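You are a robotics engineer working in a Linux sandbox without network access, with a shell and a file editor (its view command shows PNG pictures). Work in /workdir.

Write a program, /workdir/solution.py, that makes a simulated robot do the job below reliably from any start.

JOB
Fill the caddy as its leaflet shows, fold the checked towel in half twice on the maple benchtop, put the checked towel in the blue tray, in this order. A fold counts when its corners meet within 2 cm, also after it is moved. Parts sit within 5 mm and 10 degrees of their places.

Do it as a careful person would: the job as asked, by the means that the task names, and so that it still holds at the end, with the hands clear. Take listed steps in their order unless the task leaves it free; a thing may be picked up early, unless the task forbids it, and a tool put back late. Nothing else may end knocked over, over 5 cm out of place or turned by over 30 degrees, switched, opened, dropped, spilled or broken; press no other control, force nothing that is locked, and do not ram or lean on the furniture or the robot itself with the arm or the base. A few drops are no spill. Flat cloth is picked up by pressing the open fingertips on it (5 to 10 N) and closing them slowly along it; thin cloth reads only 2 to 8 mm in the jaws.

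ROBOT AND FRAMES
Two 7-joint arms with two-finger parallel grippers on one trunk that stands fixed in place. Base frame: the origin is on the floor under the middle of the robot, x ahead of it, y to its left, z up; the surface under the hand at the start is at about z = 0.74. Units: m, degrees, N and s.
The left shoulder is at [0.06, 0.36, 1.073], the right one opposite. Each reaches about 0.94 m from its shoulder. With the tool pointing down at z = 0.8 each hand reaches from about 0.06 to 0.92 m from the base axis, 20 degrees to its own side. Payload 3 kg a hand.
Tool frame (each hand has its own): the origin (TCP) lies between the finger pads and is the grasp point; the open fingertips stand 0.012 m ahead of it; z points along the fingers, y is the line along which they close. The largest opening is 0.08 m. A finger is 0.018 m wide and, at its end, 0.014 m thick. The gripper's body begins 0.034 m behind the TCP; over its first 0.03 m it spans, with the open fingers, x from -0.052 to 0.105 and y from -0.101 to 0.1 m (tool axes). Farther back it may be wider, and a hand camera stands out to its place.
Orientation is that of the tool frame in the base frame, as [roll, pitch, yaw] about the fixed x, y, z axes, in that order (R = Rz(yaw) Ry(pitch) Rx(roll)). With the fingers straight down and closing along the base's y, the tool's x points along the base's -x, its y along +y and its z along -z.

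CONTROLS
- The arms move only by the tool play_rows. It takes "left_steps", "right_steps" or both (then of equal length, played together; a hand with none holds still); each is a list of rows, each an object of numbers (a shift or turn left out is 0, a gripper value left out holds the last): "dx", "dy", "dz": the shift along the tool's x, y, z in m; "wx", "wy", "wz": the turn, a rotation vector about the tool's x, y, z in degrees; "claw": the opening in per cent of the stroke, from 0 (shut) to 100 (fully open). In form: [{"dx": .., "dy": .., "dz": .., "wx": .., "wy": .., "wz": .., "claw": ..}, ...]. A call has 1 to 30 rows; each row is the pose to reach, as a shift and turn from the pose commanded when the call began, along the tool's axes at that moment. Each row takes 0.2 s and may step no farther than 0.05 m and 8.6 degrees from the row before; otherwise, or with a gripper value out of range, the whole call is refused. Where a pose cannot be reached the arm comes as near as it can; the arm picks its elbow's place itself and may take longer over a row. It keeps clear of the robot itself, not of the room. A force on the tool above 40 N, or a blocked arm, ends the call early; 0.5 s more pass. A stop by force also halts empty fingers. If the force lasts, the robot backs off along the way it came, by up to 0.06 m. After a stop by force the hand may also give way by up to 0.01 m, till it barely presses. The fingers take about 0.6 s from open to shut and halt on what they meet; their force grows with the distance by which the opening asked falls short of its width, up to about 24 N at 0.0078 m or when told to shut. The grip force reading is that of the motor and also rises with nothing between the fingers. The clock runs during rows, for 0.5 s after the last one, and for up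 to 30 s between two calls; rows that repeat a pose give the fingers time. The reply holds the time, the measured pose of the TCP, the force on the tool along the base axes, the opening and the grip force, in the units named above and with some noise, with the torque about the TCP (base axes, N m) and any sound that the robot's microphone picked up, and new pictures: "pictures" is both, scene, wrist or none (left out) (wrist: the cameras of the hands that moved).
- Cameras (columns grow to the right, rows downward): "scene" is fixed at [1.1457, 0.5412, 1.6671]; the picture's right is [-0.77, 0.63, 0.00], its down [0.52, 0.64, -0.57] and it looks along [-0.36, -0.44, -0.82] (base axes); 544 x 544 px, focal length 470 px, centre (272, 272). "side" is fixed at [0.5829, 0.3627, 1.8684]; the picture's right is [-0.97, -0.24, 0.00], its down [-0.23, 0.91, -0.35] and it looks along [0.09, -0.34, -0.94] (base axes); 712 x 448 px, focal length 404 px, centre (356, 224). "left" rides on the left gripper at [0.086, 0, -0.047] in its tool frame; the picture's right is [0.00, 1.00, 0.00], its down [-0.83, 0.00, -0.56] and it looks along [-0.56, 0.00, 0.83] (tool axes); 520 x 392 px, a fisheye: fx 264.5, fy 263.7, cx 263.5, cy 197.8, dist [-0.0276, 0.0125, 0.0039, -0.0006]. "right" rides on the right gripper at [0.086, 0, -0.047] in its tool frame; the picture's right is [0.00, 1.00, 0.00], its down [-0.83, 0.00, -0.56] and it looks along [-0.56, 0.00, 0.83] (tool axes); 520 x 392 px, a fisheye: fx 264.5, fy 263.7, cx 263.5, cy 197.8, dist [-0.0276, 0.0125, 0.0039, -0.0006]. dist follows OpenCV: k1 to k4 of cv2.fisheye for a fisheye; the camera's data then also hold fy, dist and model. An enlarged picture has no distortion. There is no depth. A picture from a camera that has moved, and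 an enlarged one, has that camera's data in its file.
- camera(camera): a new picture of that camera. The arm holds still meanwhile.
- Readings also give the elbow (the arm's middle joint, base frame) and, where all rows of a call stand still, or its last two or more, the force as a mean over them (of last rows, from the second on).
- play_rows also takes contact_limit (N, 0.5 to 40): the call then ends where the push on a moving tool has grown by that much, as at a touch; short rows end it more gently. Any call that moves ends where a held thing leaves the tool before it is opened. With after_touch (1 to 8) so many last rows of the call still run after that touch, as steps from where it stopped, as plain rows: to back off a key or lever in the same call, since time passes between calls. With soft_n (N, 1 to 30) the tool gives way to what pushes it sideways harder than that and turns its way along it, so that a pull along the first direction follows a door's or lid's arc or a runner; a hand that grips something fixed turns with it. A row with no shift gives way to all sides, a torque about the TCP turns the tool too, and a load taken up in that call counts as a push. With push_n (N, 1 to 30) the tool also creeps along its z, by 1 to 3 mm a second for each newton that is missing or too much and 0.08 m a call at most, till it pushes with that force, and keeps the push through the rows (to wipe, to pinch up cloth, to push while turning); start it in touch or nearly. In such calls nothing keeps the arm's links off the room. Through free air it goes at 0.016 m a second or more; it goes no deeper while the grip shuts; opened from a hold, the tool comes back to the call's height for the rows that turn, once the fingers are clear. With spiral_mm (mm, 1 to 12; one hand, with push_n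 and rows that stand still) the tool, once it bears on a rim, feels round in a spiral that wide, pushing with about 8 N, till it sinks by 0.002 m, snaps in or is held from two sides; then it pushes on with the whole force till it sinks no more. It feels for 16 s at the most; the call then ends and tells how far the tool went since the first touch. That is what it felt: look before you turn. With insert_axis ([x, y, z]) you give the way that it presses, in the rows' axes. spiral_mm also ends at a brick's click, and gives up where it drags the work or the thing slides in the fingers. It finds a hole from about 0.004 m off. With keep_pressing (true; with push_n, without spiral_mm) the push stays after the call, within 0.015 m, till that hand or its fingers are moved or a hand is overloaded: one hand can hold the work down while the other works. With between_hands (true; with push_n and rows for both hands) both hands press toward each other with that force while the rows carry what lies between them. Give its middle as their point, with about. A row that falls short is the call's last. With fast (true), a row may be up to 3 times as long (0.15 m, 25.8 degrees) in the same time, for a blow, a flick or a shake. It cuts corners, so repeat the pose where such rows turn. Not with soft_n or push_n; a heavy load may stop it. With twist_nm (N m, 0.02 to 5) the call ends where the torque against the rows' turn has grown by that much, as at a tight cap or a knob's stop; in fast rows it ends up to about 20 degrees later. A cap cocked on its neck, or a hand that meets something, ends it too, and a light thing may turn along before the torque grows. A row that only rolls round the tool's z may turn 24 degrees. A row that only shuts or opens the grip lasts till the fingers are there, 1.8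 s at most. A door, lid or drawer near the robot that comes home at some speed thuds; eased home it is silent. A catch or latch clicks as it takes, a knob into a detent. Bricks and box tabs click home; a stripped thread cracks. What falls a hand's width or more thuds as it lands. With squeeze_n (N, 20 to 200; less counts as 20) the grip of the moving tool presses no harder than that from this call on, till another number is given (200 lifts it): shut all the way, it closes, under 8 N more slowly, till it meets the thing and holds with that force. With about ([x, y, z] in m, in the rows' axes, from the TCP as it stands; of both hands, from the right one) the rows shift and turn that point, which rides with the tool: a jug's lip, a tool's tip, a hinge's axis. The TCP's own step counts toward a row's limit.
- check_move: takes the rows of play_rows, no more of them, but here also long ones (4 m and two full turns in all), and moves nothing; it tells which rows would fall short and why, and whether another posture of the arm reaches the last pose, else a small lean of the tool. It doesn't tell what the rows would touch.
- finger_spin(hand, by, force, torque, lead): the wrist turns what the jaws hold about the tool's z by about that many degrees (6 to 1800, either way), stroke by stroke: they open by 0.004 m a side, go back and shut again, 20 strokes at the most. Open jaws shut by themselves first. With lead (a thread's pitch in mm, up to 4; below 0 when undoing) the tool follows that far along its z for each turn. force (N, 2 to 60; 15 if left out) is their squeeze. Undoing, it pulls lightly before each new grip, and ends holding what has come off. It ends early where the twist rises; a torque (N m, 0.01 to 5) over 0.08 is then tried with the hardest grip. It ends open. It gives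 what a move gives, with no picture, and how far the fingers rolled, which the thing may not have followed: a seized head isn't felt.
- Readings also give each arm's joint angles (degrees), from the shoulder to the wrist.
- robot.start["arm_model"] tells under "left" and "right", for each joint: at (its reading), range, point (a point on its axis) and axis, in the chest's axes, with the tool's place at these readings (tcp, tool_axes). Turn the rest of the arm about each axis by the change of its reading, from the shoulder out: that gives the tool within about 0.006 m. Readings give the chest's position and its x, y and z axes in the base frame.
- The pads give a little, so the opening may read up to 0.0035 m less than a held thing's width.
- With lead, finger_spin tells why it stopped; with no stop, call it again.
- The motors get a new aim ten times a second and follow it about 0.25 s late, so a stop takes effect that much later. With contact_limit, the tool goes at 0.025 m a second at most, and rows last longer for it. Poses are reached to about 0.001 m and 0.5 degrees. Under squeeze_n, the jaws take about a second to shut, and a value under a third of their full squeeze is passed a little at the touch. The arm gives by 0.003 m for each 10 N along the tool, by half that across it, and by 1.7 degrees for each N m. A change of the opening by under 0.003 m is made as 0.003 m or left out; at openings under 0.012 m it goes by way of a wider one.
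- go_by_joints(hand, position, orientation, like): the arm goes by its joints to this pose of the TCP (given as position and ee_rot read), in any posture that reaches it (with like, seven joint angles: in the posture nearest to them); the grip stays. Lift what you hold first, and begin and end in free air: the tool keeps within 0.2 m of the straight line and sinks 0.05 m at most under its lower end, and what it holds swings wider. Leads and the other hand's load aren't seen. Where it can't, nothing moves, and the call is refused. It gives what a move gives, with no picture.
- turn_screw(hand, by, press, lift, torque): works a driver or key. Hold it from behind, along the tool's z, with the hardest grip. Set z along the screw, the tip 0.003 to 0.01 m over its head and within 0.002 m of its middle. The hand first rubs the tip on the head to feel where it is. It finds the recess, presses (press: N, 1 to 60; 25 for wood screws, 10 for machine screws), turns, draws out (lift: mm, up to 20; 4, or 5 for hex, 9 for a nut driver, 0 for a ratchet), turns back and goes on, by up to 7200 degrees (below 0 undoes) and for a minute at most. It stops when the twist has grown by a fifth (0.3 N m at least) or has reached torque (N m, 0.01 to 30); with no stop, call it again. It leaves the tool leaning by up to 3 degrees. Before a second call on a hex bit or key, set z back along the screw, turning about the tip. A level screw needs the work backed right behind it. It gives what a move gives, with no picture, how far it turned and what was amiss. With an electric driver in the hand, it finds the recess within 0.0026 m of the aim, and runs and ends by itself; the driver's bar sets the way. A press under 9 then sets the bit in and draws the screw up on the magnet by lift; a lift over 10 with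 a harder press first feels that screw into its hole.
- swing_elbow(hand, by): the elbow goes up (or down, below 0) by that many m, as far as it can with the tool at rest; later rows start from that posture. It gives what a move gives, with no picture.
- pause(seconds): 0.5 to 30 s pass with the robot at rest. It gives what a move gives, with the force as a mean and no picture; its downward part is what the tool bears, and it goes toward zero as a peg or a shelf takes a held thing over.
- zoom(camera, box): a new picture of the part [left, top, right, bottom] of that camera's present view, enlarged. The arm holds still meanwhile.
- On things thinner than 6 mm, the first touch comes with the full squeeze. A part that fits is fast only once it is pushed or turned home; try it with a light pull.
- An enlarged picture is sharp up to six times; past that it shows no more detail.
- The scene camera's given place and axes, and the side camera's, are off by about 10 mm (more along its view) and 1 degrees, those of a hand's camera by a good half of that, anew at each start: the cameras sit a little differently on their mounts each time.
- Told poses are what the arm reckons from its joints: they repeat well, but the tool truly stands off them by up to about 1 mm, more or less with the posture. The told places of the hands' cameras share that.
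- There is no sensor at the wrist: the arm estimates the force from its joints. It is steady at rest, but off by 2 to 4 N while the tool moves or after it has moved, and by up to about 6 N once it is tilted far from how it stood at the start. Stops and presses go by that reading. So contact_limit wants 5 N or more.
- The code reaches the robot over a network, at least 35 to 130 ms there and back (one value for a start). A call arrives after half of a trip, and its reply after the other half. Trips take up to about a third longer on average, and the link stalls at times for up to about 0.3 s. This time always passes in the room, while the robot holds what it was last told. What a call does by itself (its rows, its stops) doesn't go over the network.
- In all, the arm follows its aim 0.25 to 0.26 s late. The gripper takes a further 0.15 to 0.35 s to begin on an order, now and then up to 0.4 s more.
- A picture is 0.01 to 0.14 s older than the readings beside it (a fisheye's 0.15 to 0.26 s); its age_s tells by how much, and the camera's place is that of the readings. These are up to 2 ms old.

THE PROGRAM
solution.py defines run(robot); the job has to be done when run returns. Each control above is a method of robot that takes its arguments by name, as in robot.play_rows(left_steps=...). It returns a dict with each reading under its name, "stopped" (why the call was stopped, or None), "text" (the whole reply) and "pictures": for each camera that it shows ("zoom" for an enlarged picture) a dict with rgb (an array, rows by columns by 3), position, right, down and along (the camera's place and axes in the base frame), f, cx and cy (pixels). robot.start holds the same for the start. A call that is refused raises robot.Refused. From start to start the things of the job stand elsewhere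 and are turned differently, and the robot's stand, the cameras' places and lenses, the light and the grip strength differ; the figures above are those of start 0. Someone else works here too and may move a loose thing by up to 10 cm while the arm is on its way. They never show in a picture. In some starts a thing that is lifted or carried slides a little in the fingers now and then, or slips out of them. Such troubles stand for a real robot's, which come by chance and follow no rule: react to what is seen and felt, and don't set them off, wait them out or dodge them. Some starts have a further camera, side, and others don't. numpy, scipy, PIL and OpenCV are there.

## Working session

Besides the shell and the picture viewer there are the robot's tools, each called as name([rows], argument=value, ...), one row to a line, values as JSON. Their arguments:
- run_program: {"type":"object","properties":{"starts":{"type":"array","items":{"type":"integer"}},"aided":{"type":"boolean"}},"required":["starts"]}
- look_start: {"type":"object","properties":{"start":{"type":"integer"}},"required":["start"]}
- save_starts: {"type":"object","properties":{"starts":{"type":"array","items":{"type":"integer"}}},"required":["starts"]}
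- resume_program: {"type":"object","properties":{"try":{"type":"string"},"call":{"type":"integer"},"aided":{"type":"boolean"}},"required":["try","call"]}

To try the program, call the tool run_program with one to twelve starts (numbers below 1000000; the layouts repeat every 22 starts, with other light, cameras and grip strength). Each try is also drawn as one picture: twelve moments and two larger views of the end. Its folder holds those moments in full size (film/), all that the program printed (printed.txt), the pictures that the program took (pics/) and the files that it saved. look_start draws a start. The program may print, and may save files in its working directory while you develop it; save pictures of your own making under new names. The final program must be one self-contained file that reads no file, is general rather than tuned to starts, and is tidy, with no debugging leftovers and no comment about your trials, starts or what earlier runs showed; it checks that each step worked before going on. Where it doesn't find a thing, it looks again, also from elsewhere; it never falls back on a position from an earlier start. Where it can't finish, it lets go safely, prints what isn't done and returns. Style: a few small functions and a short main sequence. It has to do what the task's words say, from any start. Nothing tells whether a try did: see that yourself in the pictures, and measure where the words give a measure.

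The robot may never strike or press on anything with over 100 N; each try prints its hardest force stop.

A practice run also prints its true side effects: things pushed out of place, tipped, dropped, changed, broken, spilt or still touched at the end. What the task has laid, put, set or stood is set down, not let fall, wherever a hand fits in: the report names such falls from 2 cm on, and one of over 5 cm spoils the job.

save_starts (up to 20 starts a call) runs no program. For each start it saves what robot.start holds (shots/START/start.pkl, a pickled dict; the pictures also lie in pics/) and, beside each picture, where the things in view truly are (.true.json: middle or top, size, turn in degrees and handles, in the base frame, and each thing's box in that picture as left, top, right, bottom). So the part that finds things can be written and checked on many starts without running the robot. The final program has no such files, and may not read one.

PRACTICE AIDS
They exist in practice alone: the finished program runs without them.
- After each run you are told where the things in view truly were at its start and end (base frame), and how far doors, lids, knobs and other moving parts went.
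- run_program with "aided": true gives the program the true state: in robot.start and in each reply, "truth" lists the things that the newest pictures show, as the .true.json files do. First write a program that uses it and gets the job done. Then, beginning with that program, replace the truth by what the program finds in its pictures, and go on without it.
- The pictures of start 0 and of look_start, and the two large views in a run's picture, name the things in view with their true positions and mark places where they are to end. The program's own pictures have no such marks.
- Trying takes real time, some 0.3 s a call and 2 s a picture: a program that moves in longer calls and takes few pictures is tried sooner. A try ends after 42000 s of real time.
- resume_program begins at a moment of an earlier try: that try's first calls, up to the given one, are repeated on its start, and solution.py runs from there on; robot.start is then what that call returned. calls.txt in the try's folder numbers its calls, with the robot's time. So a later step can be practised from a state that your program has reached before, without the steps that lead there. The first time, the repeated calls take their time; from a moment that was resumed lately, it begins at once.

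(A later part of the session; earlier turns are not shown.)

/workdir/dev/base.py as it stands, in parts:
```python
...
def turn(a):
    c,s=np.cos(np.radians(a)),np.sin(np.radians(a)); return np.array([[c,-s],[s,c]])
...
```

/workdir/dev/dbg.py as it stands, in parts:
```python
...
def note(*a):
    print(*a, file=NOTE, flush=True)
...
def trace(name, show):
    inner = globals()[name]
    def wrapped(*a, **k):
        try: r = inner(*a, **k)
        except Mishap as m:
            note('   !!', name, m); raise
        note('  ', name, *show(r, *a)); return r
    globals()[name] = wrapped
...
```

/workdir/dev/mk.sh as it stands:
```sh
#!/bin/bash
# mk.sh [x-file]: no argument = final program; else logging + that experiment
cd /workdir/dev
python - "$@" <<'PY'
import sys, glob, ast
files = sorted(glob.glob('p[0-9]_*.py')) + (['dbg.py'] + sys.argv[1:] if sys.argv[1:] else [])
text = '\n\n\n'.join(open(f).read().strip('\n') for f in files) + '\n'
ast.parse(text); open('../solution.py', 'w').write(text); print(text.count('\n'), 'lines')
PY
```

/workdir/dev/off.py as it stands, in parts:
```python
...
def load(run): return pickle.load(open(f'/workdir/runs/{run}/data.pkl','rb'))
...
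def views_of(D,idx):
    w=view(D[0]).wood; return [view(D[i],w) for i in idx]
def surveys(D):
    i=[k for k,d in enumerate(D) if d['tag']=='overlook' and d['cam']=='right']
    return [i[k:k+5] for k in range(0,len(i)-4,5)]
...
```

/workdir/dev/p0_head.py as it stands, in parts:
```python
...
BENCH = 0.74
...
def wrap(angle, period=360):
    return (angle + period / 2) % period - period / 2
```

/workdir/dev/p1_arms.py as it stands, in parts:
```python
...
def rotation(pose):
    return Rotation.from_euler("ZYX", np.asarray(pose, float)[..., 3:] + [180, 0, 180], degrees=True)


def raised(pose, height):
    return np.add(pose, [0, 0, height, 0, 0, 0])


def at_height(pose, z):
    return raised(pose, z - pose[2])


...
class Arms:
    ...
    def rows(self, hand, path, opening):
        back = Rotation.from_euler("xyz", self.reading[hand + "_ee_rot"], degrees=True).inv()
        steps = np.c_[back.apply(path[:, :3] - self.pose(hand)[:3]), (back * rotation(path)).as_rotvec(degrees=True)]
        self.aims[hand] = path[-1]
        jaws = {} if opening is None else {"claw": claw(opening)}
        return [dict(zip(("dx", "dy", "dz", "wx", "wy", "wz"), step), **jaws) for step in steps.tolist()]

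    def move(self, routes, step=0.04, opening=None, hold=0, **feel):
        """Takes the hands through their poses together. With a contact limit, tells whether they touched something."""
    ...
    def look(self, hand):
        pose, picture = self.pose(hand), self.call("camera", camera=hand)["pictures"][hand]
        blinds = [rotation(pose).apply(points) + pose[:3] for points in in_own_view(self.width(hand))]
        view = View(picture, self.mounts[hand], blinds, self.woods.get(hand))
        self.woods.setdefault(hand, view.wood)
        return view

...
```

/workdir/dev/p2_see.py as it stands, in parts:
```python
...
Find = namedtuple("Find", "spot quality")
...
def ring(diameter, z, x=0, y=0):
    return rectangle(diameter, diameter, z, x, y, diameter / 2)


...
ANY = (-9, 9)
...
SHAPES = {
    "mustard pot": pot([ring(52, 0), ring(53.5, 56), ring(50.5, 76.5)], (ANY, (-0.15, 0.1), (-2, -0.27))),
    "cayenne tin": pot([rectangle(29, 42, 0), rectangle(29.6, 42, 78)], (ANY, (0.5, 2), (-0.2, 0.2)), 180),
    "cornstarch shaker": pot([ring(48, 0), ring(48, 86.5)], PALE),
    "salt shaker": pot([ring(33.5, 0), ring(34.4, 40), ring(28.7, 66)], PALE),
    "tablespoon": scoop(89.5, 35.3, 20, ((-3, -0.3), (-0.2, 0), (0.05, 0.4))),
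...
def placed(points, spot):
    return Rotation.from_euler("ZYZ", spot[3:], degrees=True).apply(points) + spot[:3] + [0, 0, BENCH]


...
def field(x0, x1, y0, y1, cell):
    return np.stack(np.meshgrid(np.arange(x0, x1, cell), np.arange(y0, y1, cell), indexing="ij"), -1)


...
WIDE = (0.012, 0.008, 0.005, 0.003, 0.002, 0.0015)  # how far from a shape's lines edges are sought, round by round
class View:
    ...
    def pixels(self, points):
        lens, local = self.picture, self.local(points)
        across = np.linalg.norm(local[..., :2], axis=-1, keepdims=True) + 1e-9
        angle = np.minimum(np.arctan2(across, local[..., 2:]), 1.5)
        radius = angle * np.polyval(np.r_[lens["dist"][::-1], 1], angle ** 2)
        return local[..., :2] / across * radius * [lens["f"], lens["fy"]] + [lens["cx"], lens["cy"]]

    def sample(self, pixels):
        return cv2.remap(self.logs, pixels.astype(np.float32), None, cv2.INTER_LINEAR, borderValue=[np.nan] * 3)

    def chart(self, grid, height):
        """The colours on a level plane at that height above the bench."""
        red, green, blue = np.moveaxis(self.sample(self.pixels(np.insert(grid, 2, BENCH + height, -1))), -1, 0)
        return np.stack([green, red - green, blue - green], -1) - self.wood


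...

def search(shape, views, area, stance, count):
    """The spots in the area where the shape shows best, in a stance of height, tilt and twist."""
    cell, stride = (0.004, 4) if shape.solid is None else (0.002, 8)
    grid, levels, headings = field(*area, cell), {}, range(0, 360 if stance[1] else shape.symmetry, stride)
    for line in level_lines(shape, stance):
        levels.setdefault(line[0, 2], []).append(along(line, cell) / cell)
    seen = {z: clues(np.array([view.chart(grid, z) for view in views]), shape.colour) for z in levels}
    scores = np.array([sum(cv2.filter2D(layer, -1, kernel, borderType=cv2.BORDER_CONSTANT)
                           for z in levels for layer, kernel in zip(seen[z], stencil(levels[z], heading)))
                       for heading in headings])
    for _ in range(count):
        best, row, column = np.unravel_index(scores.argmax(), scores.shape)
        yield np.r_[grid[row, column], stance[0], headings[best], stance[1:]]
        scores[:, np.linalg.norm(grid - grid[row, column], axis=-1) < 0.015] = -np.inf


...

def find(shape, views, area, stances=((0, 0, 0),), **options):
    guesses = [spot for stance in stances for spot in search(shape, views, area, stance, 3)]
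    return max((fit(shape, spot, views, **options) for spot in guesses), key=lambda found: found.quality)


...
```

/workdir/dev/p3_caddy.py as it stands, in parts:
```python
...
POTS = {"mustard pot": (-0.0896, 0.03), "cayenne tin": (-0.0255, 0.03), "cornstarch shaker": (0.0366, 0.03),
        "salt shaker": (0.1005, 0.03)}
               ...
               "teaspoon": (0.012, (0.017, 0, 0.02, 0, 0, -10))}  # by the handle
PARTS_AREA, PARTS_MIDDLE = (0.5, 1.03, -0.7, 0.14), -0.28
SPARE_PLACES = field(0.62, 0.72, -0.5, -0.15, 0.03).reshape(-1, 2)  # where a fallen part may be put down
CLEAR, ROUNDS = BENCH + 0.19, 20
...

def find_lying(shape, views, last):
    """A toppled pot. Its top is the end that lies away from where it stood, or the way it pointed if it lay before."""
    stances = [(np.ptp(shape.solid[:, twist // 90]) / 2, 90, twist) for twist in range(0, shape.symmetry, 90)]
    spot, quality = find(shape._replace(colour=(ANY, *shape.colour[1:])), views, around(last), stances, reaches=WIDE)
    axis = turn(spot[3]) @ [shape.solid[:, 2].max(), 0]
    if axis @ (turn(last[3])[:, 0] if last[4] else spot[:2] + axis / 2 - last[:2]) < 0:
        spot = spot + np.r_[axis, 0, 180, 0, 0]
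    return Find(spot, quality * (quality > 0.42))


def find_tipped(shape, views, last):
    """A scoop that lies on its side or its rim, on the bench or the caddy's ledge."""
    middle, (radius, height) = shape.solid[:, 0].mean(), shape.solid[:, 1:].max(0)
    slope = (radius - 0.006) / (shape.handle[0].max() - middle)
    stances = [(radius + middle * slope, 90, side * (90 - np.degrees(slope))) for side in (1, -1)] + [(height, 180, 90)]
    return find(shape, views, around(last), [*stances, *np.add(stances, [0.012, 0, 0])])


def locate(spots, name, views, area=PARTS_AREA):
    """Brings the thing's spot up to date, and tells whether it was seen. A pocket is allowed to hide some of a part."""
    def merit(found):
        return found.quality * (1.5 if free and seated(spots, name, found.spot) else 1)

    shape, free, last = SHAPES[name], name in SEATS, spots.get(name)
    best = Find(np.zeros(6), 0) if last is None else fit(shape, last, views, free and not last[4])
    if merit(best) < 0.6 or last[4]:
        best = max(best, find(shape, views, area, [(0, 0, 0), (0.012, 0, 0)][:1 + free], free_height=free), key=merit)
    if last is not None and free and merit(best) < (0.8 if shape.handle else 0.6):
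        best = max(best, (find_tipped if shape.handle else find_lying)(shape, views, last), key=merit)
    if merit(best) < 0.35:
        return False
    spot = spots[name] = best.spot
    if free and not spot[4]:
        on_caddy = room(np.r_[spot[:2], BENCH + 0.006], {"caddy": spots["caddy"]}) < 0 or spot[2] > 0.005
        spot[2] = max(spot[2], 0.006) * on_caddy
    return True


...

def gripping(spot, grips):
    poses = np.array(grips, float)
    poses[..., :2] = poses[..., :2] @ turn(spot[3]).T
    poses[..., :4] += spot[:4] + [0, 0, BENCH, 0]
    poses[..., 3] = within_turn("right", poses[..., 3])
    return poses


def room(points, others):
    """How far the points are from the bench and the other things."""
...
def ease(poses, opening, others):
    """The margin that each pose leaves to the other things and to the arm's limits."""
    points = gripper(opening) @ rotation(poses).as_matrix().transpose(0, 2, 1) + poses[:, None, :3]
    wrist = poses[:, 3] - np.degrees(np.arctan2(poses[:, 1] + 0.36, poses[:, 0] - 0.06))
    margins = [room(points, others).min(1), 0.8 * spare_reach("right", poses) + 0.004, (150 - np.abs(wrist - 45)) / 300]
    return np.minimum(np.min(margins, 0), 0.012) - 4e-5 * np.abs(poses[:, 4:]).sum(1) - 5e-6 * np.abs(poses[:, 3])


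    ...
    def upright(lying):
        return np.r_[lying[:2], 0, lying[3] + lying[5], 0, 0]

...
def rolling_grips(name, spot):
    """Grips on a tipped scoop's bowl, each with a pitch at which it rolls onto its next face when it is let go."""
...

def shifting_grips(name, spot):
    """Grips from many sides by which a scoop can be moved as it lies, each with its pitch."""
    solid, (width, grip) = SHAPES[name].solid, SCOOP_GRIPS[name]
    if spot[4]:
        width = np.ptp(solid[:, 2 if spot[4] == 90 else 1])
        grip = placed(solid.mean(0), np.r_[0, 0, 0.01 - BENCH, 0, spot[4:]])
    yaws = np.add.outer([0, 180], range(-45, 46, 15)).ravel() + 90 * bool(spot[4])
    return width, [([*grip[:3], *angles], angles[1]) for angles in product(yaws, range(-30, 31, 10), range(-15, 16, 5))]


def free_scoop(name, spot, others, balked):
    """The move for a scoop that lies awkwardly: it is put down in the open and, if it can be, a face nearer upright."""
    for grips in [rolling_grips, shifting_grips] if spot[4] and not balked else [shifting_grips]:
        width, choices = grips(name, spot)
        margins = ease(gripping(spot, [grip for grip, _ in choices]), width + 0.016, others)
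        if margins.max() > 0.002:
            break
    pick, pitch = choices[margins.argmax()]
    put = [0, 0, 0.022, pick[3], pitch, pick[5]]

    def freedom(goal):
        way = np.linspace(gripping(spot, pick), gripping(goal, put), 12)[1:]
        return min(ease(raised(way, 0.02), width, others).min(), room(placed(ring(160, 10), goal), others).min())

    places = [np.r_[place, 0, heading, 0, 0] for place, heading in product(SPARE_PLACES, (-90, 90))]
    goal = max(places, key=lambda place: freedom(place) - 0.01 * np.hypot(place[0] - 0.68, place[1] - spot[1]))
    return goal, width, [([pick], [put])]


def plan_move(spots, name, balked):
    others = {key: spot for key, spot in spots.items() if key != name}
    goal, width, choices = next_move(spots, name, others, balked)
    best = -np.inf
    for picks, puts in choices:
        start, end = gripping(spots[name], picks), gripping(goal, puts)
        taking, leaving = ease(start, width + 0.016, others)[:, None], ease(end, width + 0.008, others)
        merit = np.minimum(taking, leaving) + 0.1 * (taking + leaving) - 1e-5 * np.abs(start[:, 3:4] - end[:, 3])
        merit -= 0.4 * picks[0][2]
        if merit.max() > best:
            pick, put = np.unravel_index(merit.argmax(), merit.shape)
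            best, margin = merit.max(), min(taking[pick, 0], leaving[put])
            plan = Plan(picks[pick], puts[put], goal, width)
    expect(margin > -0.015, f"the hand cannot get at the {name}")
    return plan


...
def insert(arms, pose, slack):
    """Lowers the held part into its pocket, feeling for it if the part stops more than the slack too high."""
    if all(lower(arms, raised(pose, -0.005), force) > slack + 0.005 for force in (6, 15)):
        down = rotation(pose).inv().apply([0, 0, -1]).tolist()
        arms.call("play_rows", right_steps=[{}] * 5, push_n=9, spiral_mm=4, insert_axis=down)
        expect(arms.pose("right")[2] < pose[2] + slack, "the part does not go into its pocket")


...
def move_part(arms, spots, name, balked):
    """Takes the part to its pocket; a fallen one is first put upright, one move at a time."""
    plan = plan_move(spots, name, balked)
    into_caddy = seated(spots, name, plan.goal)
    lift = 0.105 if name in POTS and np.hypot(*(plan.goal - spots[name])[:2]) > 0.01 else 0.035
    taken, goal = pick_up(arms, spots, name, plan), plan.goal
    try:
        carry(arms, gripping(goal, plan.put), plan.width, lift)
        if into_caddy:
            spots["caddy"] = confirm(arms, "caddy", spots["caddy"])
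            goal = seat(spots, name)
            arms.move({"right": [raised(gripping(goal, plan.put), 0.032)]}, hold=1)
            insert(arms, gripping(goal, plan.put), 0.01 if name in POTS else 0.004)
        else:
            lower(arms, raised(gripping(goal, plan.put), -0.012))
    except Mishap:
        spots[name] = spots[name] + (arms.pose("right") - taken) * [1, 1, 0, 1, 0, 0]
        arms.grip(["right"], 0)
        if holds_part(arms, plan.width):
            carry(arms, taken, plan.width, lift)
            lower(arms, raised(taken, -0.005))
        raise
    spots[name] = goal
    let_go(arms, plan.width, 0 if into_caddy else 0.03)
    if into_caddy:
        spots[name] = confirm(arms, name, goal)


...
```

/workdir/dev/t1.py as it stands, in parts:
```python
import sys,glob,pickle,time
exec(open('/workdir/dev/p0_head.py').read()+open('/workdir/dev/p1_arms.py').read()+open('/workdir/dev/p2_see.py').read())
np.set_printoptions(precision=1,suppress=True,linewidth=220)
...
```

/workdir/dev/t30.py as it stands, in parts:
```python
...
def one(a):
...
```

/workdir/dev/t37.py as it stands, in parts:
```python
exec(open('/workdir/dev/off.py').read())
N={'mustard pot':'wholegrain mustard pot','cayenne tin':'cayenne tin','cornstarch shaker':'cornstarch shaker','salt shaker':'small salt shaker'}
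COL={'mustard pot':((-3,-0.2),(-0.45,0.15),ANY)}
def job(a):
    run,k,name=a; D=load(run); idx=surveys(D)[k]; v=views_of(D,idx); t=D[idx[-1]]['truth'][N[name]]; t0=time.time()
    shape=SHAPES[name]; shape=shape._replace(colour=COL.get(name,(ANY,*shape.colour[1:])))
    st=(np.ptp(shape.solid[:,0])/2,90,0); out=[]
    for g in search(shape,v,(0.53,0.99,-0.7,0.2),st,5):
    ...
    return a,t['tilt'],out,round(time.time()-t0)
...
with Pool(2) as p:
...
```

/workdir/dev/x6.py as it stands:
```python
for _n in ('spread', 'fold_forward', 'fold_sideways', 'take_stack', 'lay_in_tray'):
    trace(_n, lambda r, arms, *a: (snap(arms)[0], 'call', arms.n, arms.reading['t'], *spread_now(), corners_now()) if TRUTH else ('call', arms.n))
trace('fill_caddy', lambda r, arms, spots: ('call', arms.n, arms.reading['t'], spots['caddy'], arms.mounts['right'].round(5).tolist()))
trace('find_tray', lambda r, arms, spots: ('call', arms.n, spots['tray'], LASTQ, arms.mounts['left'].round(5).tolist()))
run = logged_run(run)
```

```bash
cd /workdir && cat > dev/t38.py <<'E'
exec(open('/workdir/dev/off.py').read())
D=load('088_start8'); idx=surveys(D)[1]; v=views_of(D,idx)
g=field(0.66,0.94,-0.36,0.04,0.002); rows=[]
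for x in (v[0],v[1],v[4]):
    c=np.nan_to_num(x.chart(g,0.027)); 
    rows.append(np.hstack([cv2.applyColorMap(np.clip(128+c[...,k]*s,0,255).astype(np.uint8),cv2.COLORMAP_JET) for k,s in ((0,128),(1,512),(2,256))]))
    p=x.chart(field(0.775,0.81,-0.1,-0.075,0.002),0.045).reshape(-1,3); print(np.nanpercentile(p,[10,50,90],axis=0).T.round(2).tolist())
cv2.imwrite('/workdir/view/m.png',cv2.resize(np.vstack(rows),None,fx=1.8,fy=1.8))
E
python dev/t38.py; sed -i "s/COL={.*/COL={'mustard pot':((-3,-0.3),(-0.45,0.02),ANY)}/; s/^J=.*/J=[('088_start8',k,'mustard pot') for k in (1,3,4)]/" dev/t37.py; python dev/t37.py
```

```text
[[-0.94, -0.41, 0.05], [-0.21, -0.02, 0.07], [-0.22, 0.01, 0.16]]
[[-0.91, -0.33, -0.02], [-0.17, 0.01, 0.07], [-0.19, -0.03, 0.12]]
[[-1.01, -0.41, -0.08], [-0.19, 0.01, 0.07], [-0.28, -0.05, 0.12]]
('088_start8', 1, 'mustard pot') 90 ['d0 q0.63 t0.79 r0.57', 'd0 q0.66 t0.79 r0.58', 'd12 q0.28 t0.83 r0.20', 'd11 q0.34 t0.85 r0.21', 'd12 q0.51 t0.81 r0.29'] 3
('088_start8', 3, 'mustard pot') 90 ['d8 q0.41 t0.76 r0.14', 'd9 q0.40 t0.76 r0.14', 'd5 q0.31 t0.87 r0.29', 'd15 q0.24 t0.84 r0.31', 'd0 q0.64 t0.79 r0.49'] 3
('088_start8', 4, 'mustard pot') 90 ['d26 q0.40 t0.82 r0.28', 'd24 q0.43 t0.83 r0.29', 'd0 q0.64 t0.73 r0.65', 'd1 q0.63 t0.72 r0.65', 'd20 q0.34 t0.84 r0.26'] 3
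```

View /workdir/view/m.png

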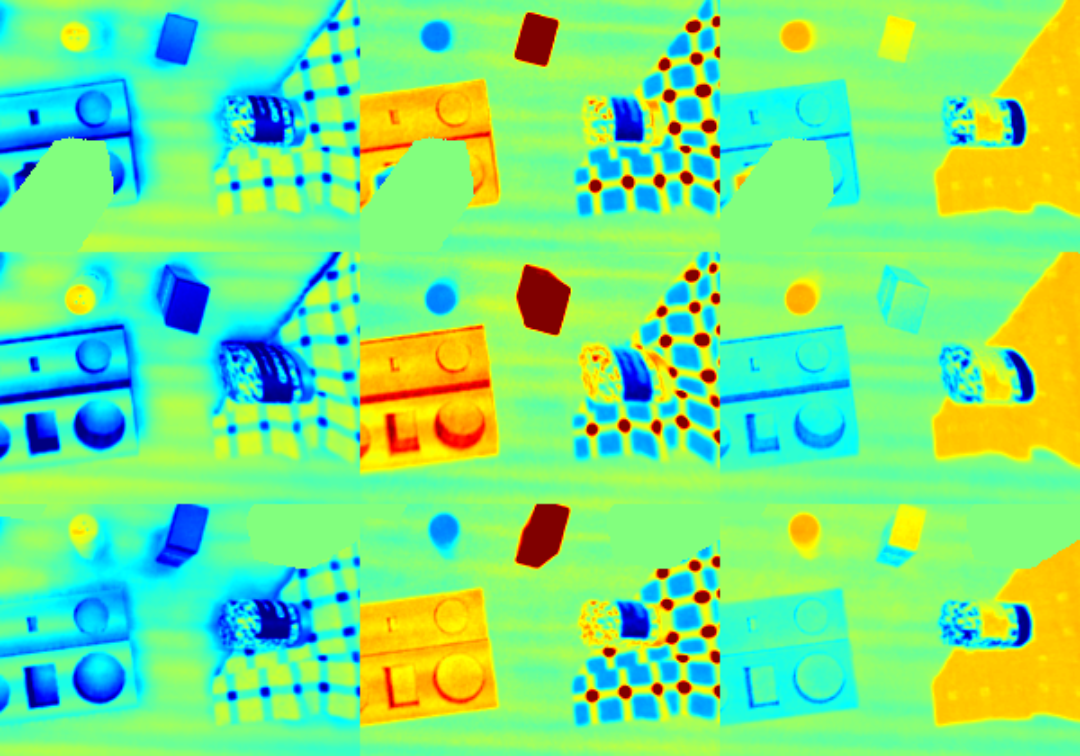

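```bash
cd /workdir && cp dev/p3_caddy.py dev/old_p3_088.txt && python - <<'E'
s=open('dev/p3_caddy.py').read()
def swap(a,b,new):
    global s
    i=s.index(a); j=s.index(b,i); s=s[:i]+new+s[j:]
swap('def find_lying(','def find_tipped(','''def end_for_end(name, spot):
    return spot + np.r_[turn(spot[3]) @ [SHAPES[name].solid[:, 2].max(), 0], 0, 180, 0, 0]


def find_lying(name, views, last):
    """A toppled pot, presumed to point away from where it stood, or as it did if it lay before."""
    shape = SHAPES[name]._replace(colour=FLANKS.get(name, (ANY, *SHAPES[name].colour[1:])))
    stances = [(np.ptp(shape.solid[:, twist // 90]) / 2, 90, twist) for twist in range(0, shape.symmetry, 90)]
    spot, quality = find(shape, views, PARTS_AREA, stances, 8, reaches=WIDE)
    other = end_for_end(name, spot)
    way = turn(last[3])[:, 0] if last[4] else ((spot + other) / 2 - last)[:2]
    return Find(spot if turn(spot[3])[:, 0] @ way > 0 else other, quality * (quality > 0.44))


''')
s=s.replace('''def find_tipped(shape, views, last):
    """A scoop that lies on its side or its rim, on the bench or the caddy's ledge."""
''','''def find_tipped(name, views, last):
    """A scoop that lies on its side or its rim, on the bench or the caddy's ledge."""
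    shape = SHAPES[name]
''').replace("else find_lying)(shape, views, last)","else find_lying)(name, views, last)")
swap('def shifting_grips(','def plan_move(','''def shifting_grips(name, spot):
    """Sets of grips, on the bowl and on the handle, by which a scoop can be moved as it lies, each with its pitch."""
    def fan(place, spread):
        yaws = np.add.outer([0, 180], np.linspace(-spread, spread, 5)).ravel() + 90 * bool(spot[4])
        return [([*place, *angles], angles[1]) for angles in product(yaws, range(-30, 31, 10), range(-15, 16, 5))]

    solid = SHAPES[name].solid
    bowl = placed(solid.mean(0), np.r_[0, 0, 0.01 - BENCH, 0, spot[4:]])
    yield np.ptp(solid[:, 2 if spot[4] == 90 else 1]), fan(bowl, 15 if spot[4] == 90 else 40)
    if not spot[4]:
        yield 0.012, fan([0.005, 0, bowl[2] + 0.003], 15) + fan([0.017, 0, bowl[2] + 0.003], 15)


def free_scoop(name, spot, others, balked):
    """The move for a scoop that lies awkwardly: it is put down in the open and, if it can be, a face nearer upright."""
    options = []
    for width, choices in [rolling_grips(name, spot)] * bool(spot[4] and not balked) + [*shifting_grips(name, spot)]:
        margins = ease(gripping(spot, [grip for grip, _ in choices]), width + 0.016, others)
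        options.append((min(margins.max(), 0.002), width, *choices[margins.argmax()]))
    _, width, pick, pitch = max(options, key=lambda option: option[0])
    put = [0, 0, 0.022, pick[3], pitch, pick[5]]

    def freedom(goal):
        way = np.linspace(gripping(spot, pick), gripping(goal, put), 12)[1:]
        disc = placed(np.vstack([ring(diameter, 10) for diameter in (40, 100, 160)]), goal)
        return min(ease(raised(way, 0.02), width, others).min(), room(disc, others).min())

    places = [np.r_[place, 0, heading, 0, 0] for place, heading in product(SPARE_PLACES, (-90, 90))]
    goal = max(places, key=lambda place: freedom(place) - 0.01 * np.hypot(place[0] - 0.68, place[1] - spot[1]))
    return goal, width, [([pick], [put])]


''')
s=s.replace('''def gripping(spot, grips):''','''def find_lid(arms, name, spot):
    """Looks at both ends of a pot that lies across the bench, and gives its spot with the lid at the proper one."""
    def promise(guess):
        face = placed(np.insert(field(-0.01, 0.01, -0.01, 0.01, 0.0005), 2, SHAPES[name].solid[:, 2].max(), -1), guess)
        side = np.sign(wrap(guess[3]))
        arms.move({"right": [[*face[20, 20, :2] + [0, 0.03 * side], BENCH + 0.13, -85 * side, 10, 0]]}, hold=2)
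        view = arms.look("right")
        colours = view.sample(view.pixels(face))
        grain = np.std((colours - cv2.GaussianBlur(colours, (0, 0), 3))[..., 1])
        return np.dot(LIDS[name], [grain, np.mean(colours[..., 0] - colours[..., 1])])

    arms.move({"right": [[*spot[:2], CLEAR, 0, 0, 0]]})
    return max(spot, end_for_end(name, spot), key=promise)


def gripping(spot, grips):''')
s=s.replace('''    plan = plan_move(spots, name, balked)
''','''    plan = plan_move(spots, name, balked)
    if name in POTS and plan.goal[4] < spots[name][4]:
        spots[name] = find_lid(arms, name, spots[name])
        plan = plan_move(spots, name, balked)
''')
s=s.replace('''PARTS_AREA, PARTS''','''FLANKS = {"mustard pot": ((-3, -0.3), (-0.45, 0.02), ANY)}  # the colour of a side that is unlike the top
LIDS = {"mustard pot": (-1, 0), "cayenne tin": (0, 1), "cornstarch shaker": (1, 0),
        "salt shaker": (1, 0)}  # how a lid differs from the base in grain and redness
PARTS_AREA, PARTS''',1)
open('dev/p3_caddy.py','w').write(s)
s=open('dev/p2_see.py').read()
s=s.replace("stances=((0, 0, 0),), **options","stances=((0, 0, 0),), count=3, **options").replace("search(shape, views, area, stance, 3)","search(shape, views, area, stance, count)")
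s=s.replace('''    return Rotation.from_euler("ZYZ", spot[3:], degrees=True).apply(points) + spot[:3] + [0, 0, BENCH]''','''    return points @ Rotation.from_euler("ZYZ", spot[3:], degrees=True).as_matrix().T + spot[:3] + [0, 0, BENCH]''')
open('dev/p2_see.py','w').write(s)
E
awk 'length>120' dev/p[0-9]_*.py
cat > dev/x16.py <<'E'
# pot topple harness (after x15.py)
_drop = drop
def drop(arms, spots, name, kind, here, pose, lift, rnd):
    if kind != 'topple': return _drop(arms, spots, name, kind, here, pose, lift, rnd)
    others = {k: s for k, s in spots.items() if k != name}; top = SHAPES[name].solid[:, 2].max()
    for attempt in range(3000):
        way = rnd.uniform(0, 360)
        axis = np.r_[turn(way + 90)[:, 0], 0] * rnd.uniform(42, 52)
        e = (Rotation.from_rotvec(axis, degrees=True) * rotation(here)).as_euler('ZYX', degrees=True) - [180, 0, 180]
        xy = here[:2] + [rnd.uniform(-.03, .03), rnd.uniform(-.05, .05)] if attempt < 1500 else np.array([rnd.uniform(.64, .74), rnd.uniform(-.5, -.1)])
        to = np.r_[xy, BENCH + top + 0.004, here[3] + wrap(e[0] - here[3]), e[1], wrap(e[2])]
        lying = np.r_[xy - turn(way)[:, 0] * 0.04, 0.025, way, 90, 0]
        if xy[0] > 0.66 and ease(np.array([to]), 0.075, others)[0] > 0.003 and room(placed(SHAPES[name].solid, lying), others).min() > 0: break
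    note('   TOPPLE', name, round(way))
    arms.move({'right': [at_height(to, BENCH + 0.19)]}, step=0.025); arms.move({'right': [to]}, step=0.02)
DROPS = {name: ['topple'] for name in POTS}; DROPS['teaspoon'] = ['late']
trace('find_lid', lambda r, arms, name, spot: (name, spot[3], r[3]))
E
dev/mk.sh x15.py x16.py x6.py; sed -n 1,30p dev/t30.py
```

```text
1282 lines
# coverage of rescue plans for random scoop poses near the caddy
exec(open('/workdir/dev/off.py').read())
rng=np.random.default_rng(0)
def one(a):
    name,kind,seed=a; rng=np.random.default_rng(seed); sh=SHAPES[name]
    spots={'caddy':np.r_[0.845,rng.uniform(-.35,-.26),0,rng.uniform(-105,-75),0,0]}
    for n in SEATS: spots[n]=seat(spots,n)
    if name=='tablespoon': spots['teaspoon']=np.r_[0.6,-0.12,0,-90,0,0]
    u=rng.uniform(-.1,0) if name=='tablespoon' else rng.uniform(0.03,.08)
    mid,(r,h)=sh.solid[:,0].mean(),sh.solid[:,1:].max(0); sl=(r-.006)/(sh.handle[0].max()-mid)
    z=0.012*('ledge' in kind); v=rng.uniform(-.066,-.04) if z else rng.uniform(-.13,-.1); hd=spots['caddy'][3]+rng.uniform(-25,25); s=rng.choice([1,-1])
    xy=placed(np.r_[u,v,0],spots['caddy'])[:2]
    spots[name]=np.r_[xy,z,hd,0,0] if 'up' in kind else np.r_[xy,z+r+mid*sl,hd-90*s,90,s*(90-np.degrees(sl))] if 'side' in kind else np.r_[xy,z+h,hd-90,180,90]
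    others={k:s for k,s in spots.items() if k!=name}
    goal,w,((pk,pt),)=free_scoop(name,spots[name],others,False)
    return round(1000*ease(gripping(spots[name],pk),w+.016,others)[0]+.04*np.abs(pk[0][4:]).sum()), pk[0][4]!=pt[0][4]
with Pool(2) as p:
    for name in SCOOP_GRIPS:
        for kind in ('up ledge','side ledge','inv ledge','side','inv'):
            print(name,kind,' '.join(f"{m}{'r'*int(r)}" for m,r in p.map(one,[(name,kind,s) for s in range(20)])))
```

```bash
cd /workdir && python dev/t30.py
```

```text
tablespoon up ledge 12 3 9 5 8 5 12 4 8 6 6 6 8 4 2 12 9 5 12 8
tablespoon side ledge 12 -1 9 11r 11r 11r 11r 11r 11r 6 11r 11r 11r 4 11r 9 11r 11r 12 11r
tablespoon inv ledge 5r 6r 6r 5r 5r 5r 5r 6r 5r 6r 5r 5r 5r 5r 6r 5r 6r 5r 5r 6r
tablespoon side 11r 7r 12r 12r 12r 12r 12r 12r 12r 12 12r 12r 12r 12r 12r 12r 12r 12r 12r 12r
tablespoon inv 11r 10r 12r 7r 12r 12r 12r 12r 12r 12r 11r 12r 12r 12r 12r 12r 12r 12r 12r 12r
teaspoon up ledge 7 3 7 7 7 4 5 3 4 2 7 4 5 4 3 6 4 6 8 5
teaspoon side ledge 7 -5 3 4r 6r 6r 6r 6r 6r 1 6r 6r 4 4 6r 4 4r 6r 9 5r
teaspoon inv ledge 5r 3r 6r 5r 5r 5r 5r 6r 4r 6r 5r 5r 5 5r 6r 5r 5r 5r 5r 4r
teaspoon side 12r 4 12r 11r 12r 12r 12r 12r 12r 12r 12r 12r 12r 9r 12r 12r 12r 12r 12r 12r
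teaspoon inv 12r 9r 12r 9r 12r 12r 12r 12r 12r 12r 12r 12r 12r 12r 12r 12r 12r 12r 12r 12r
```

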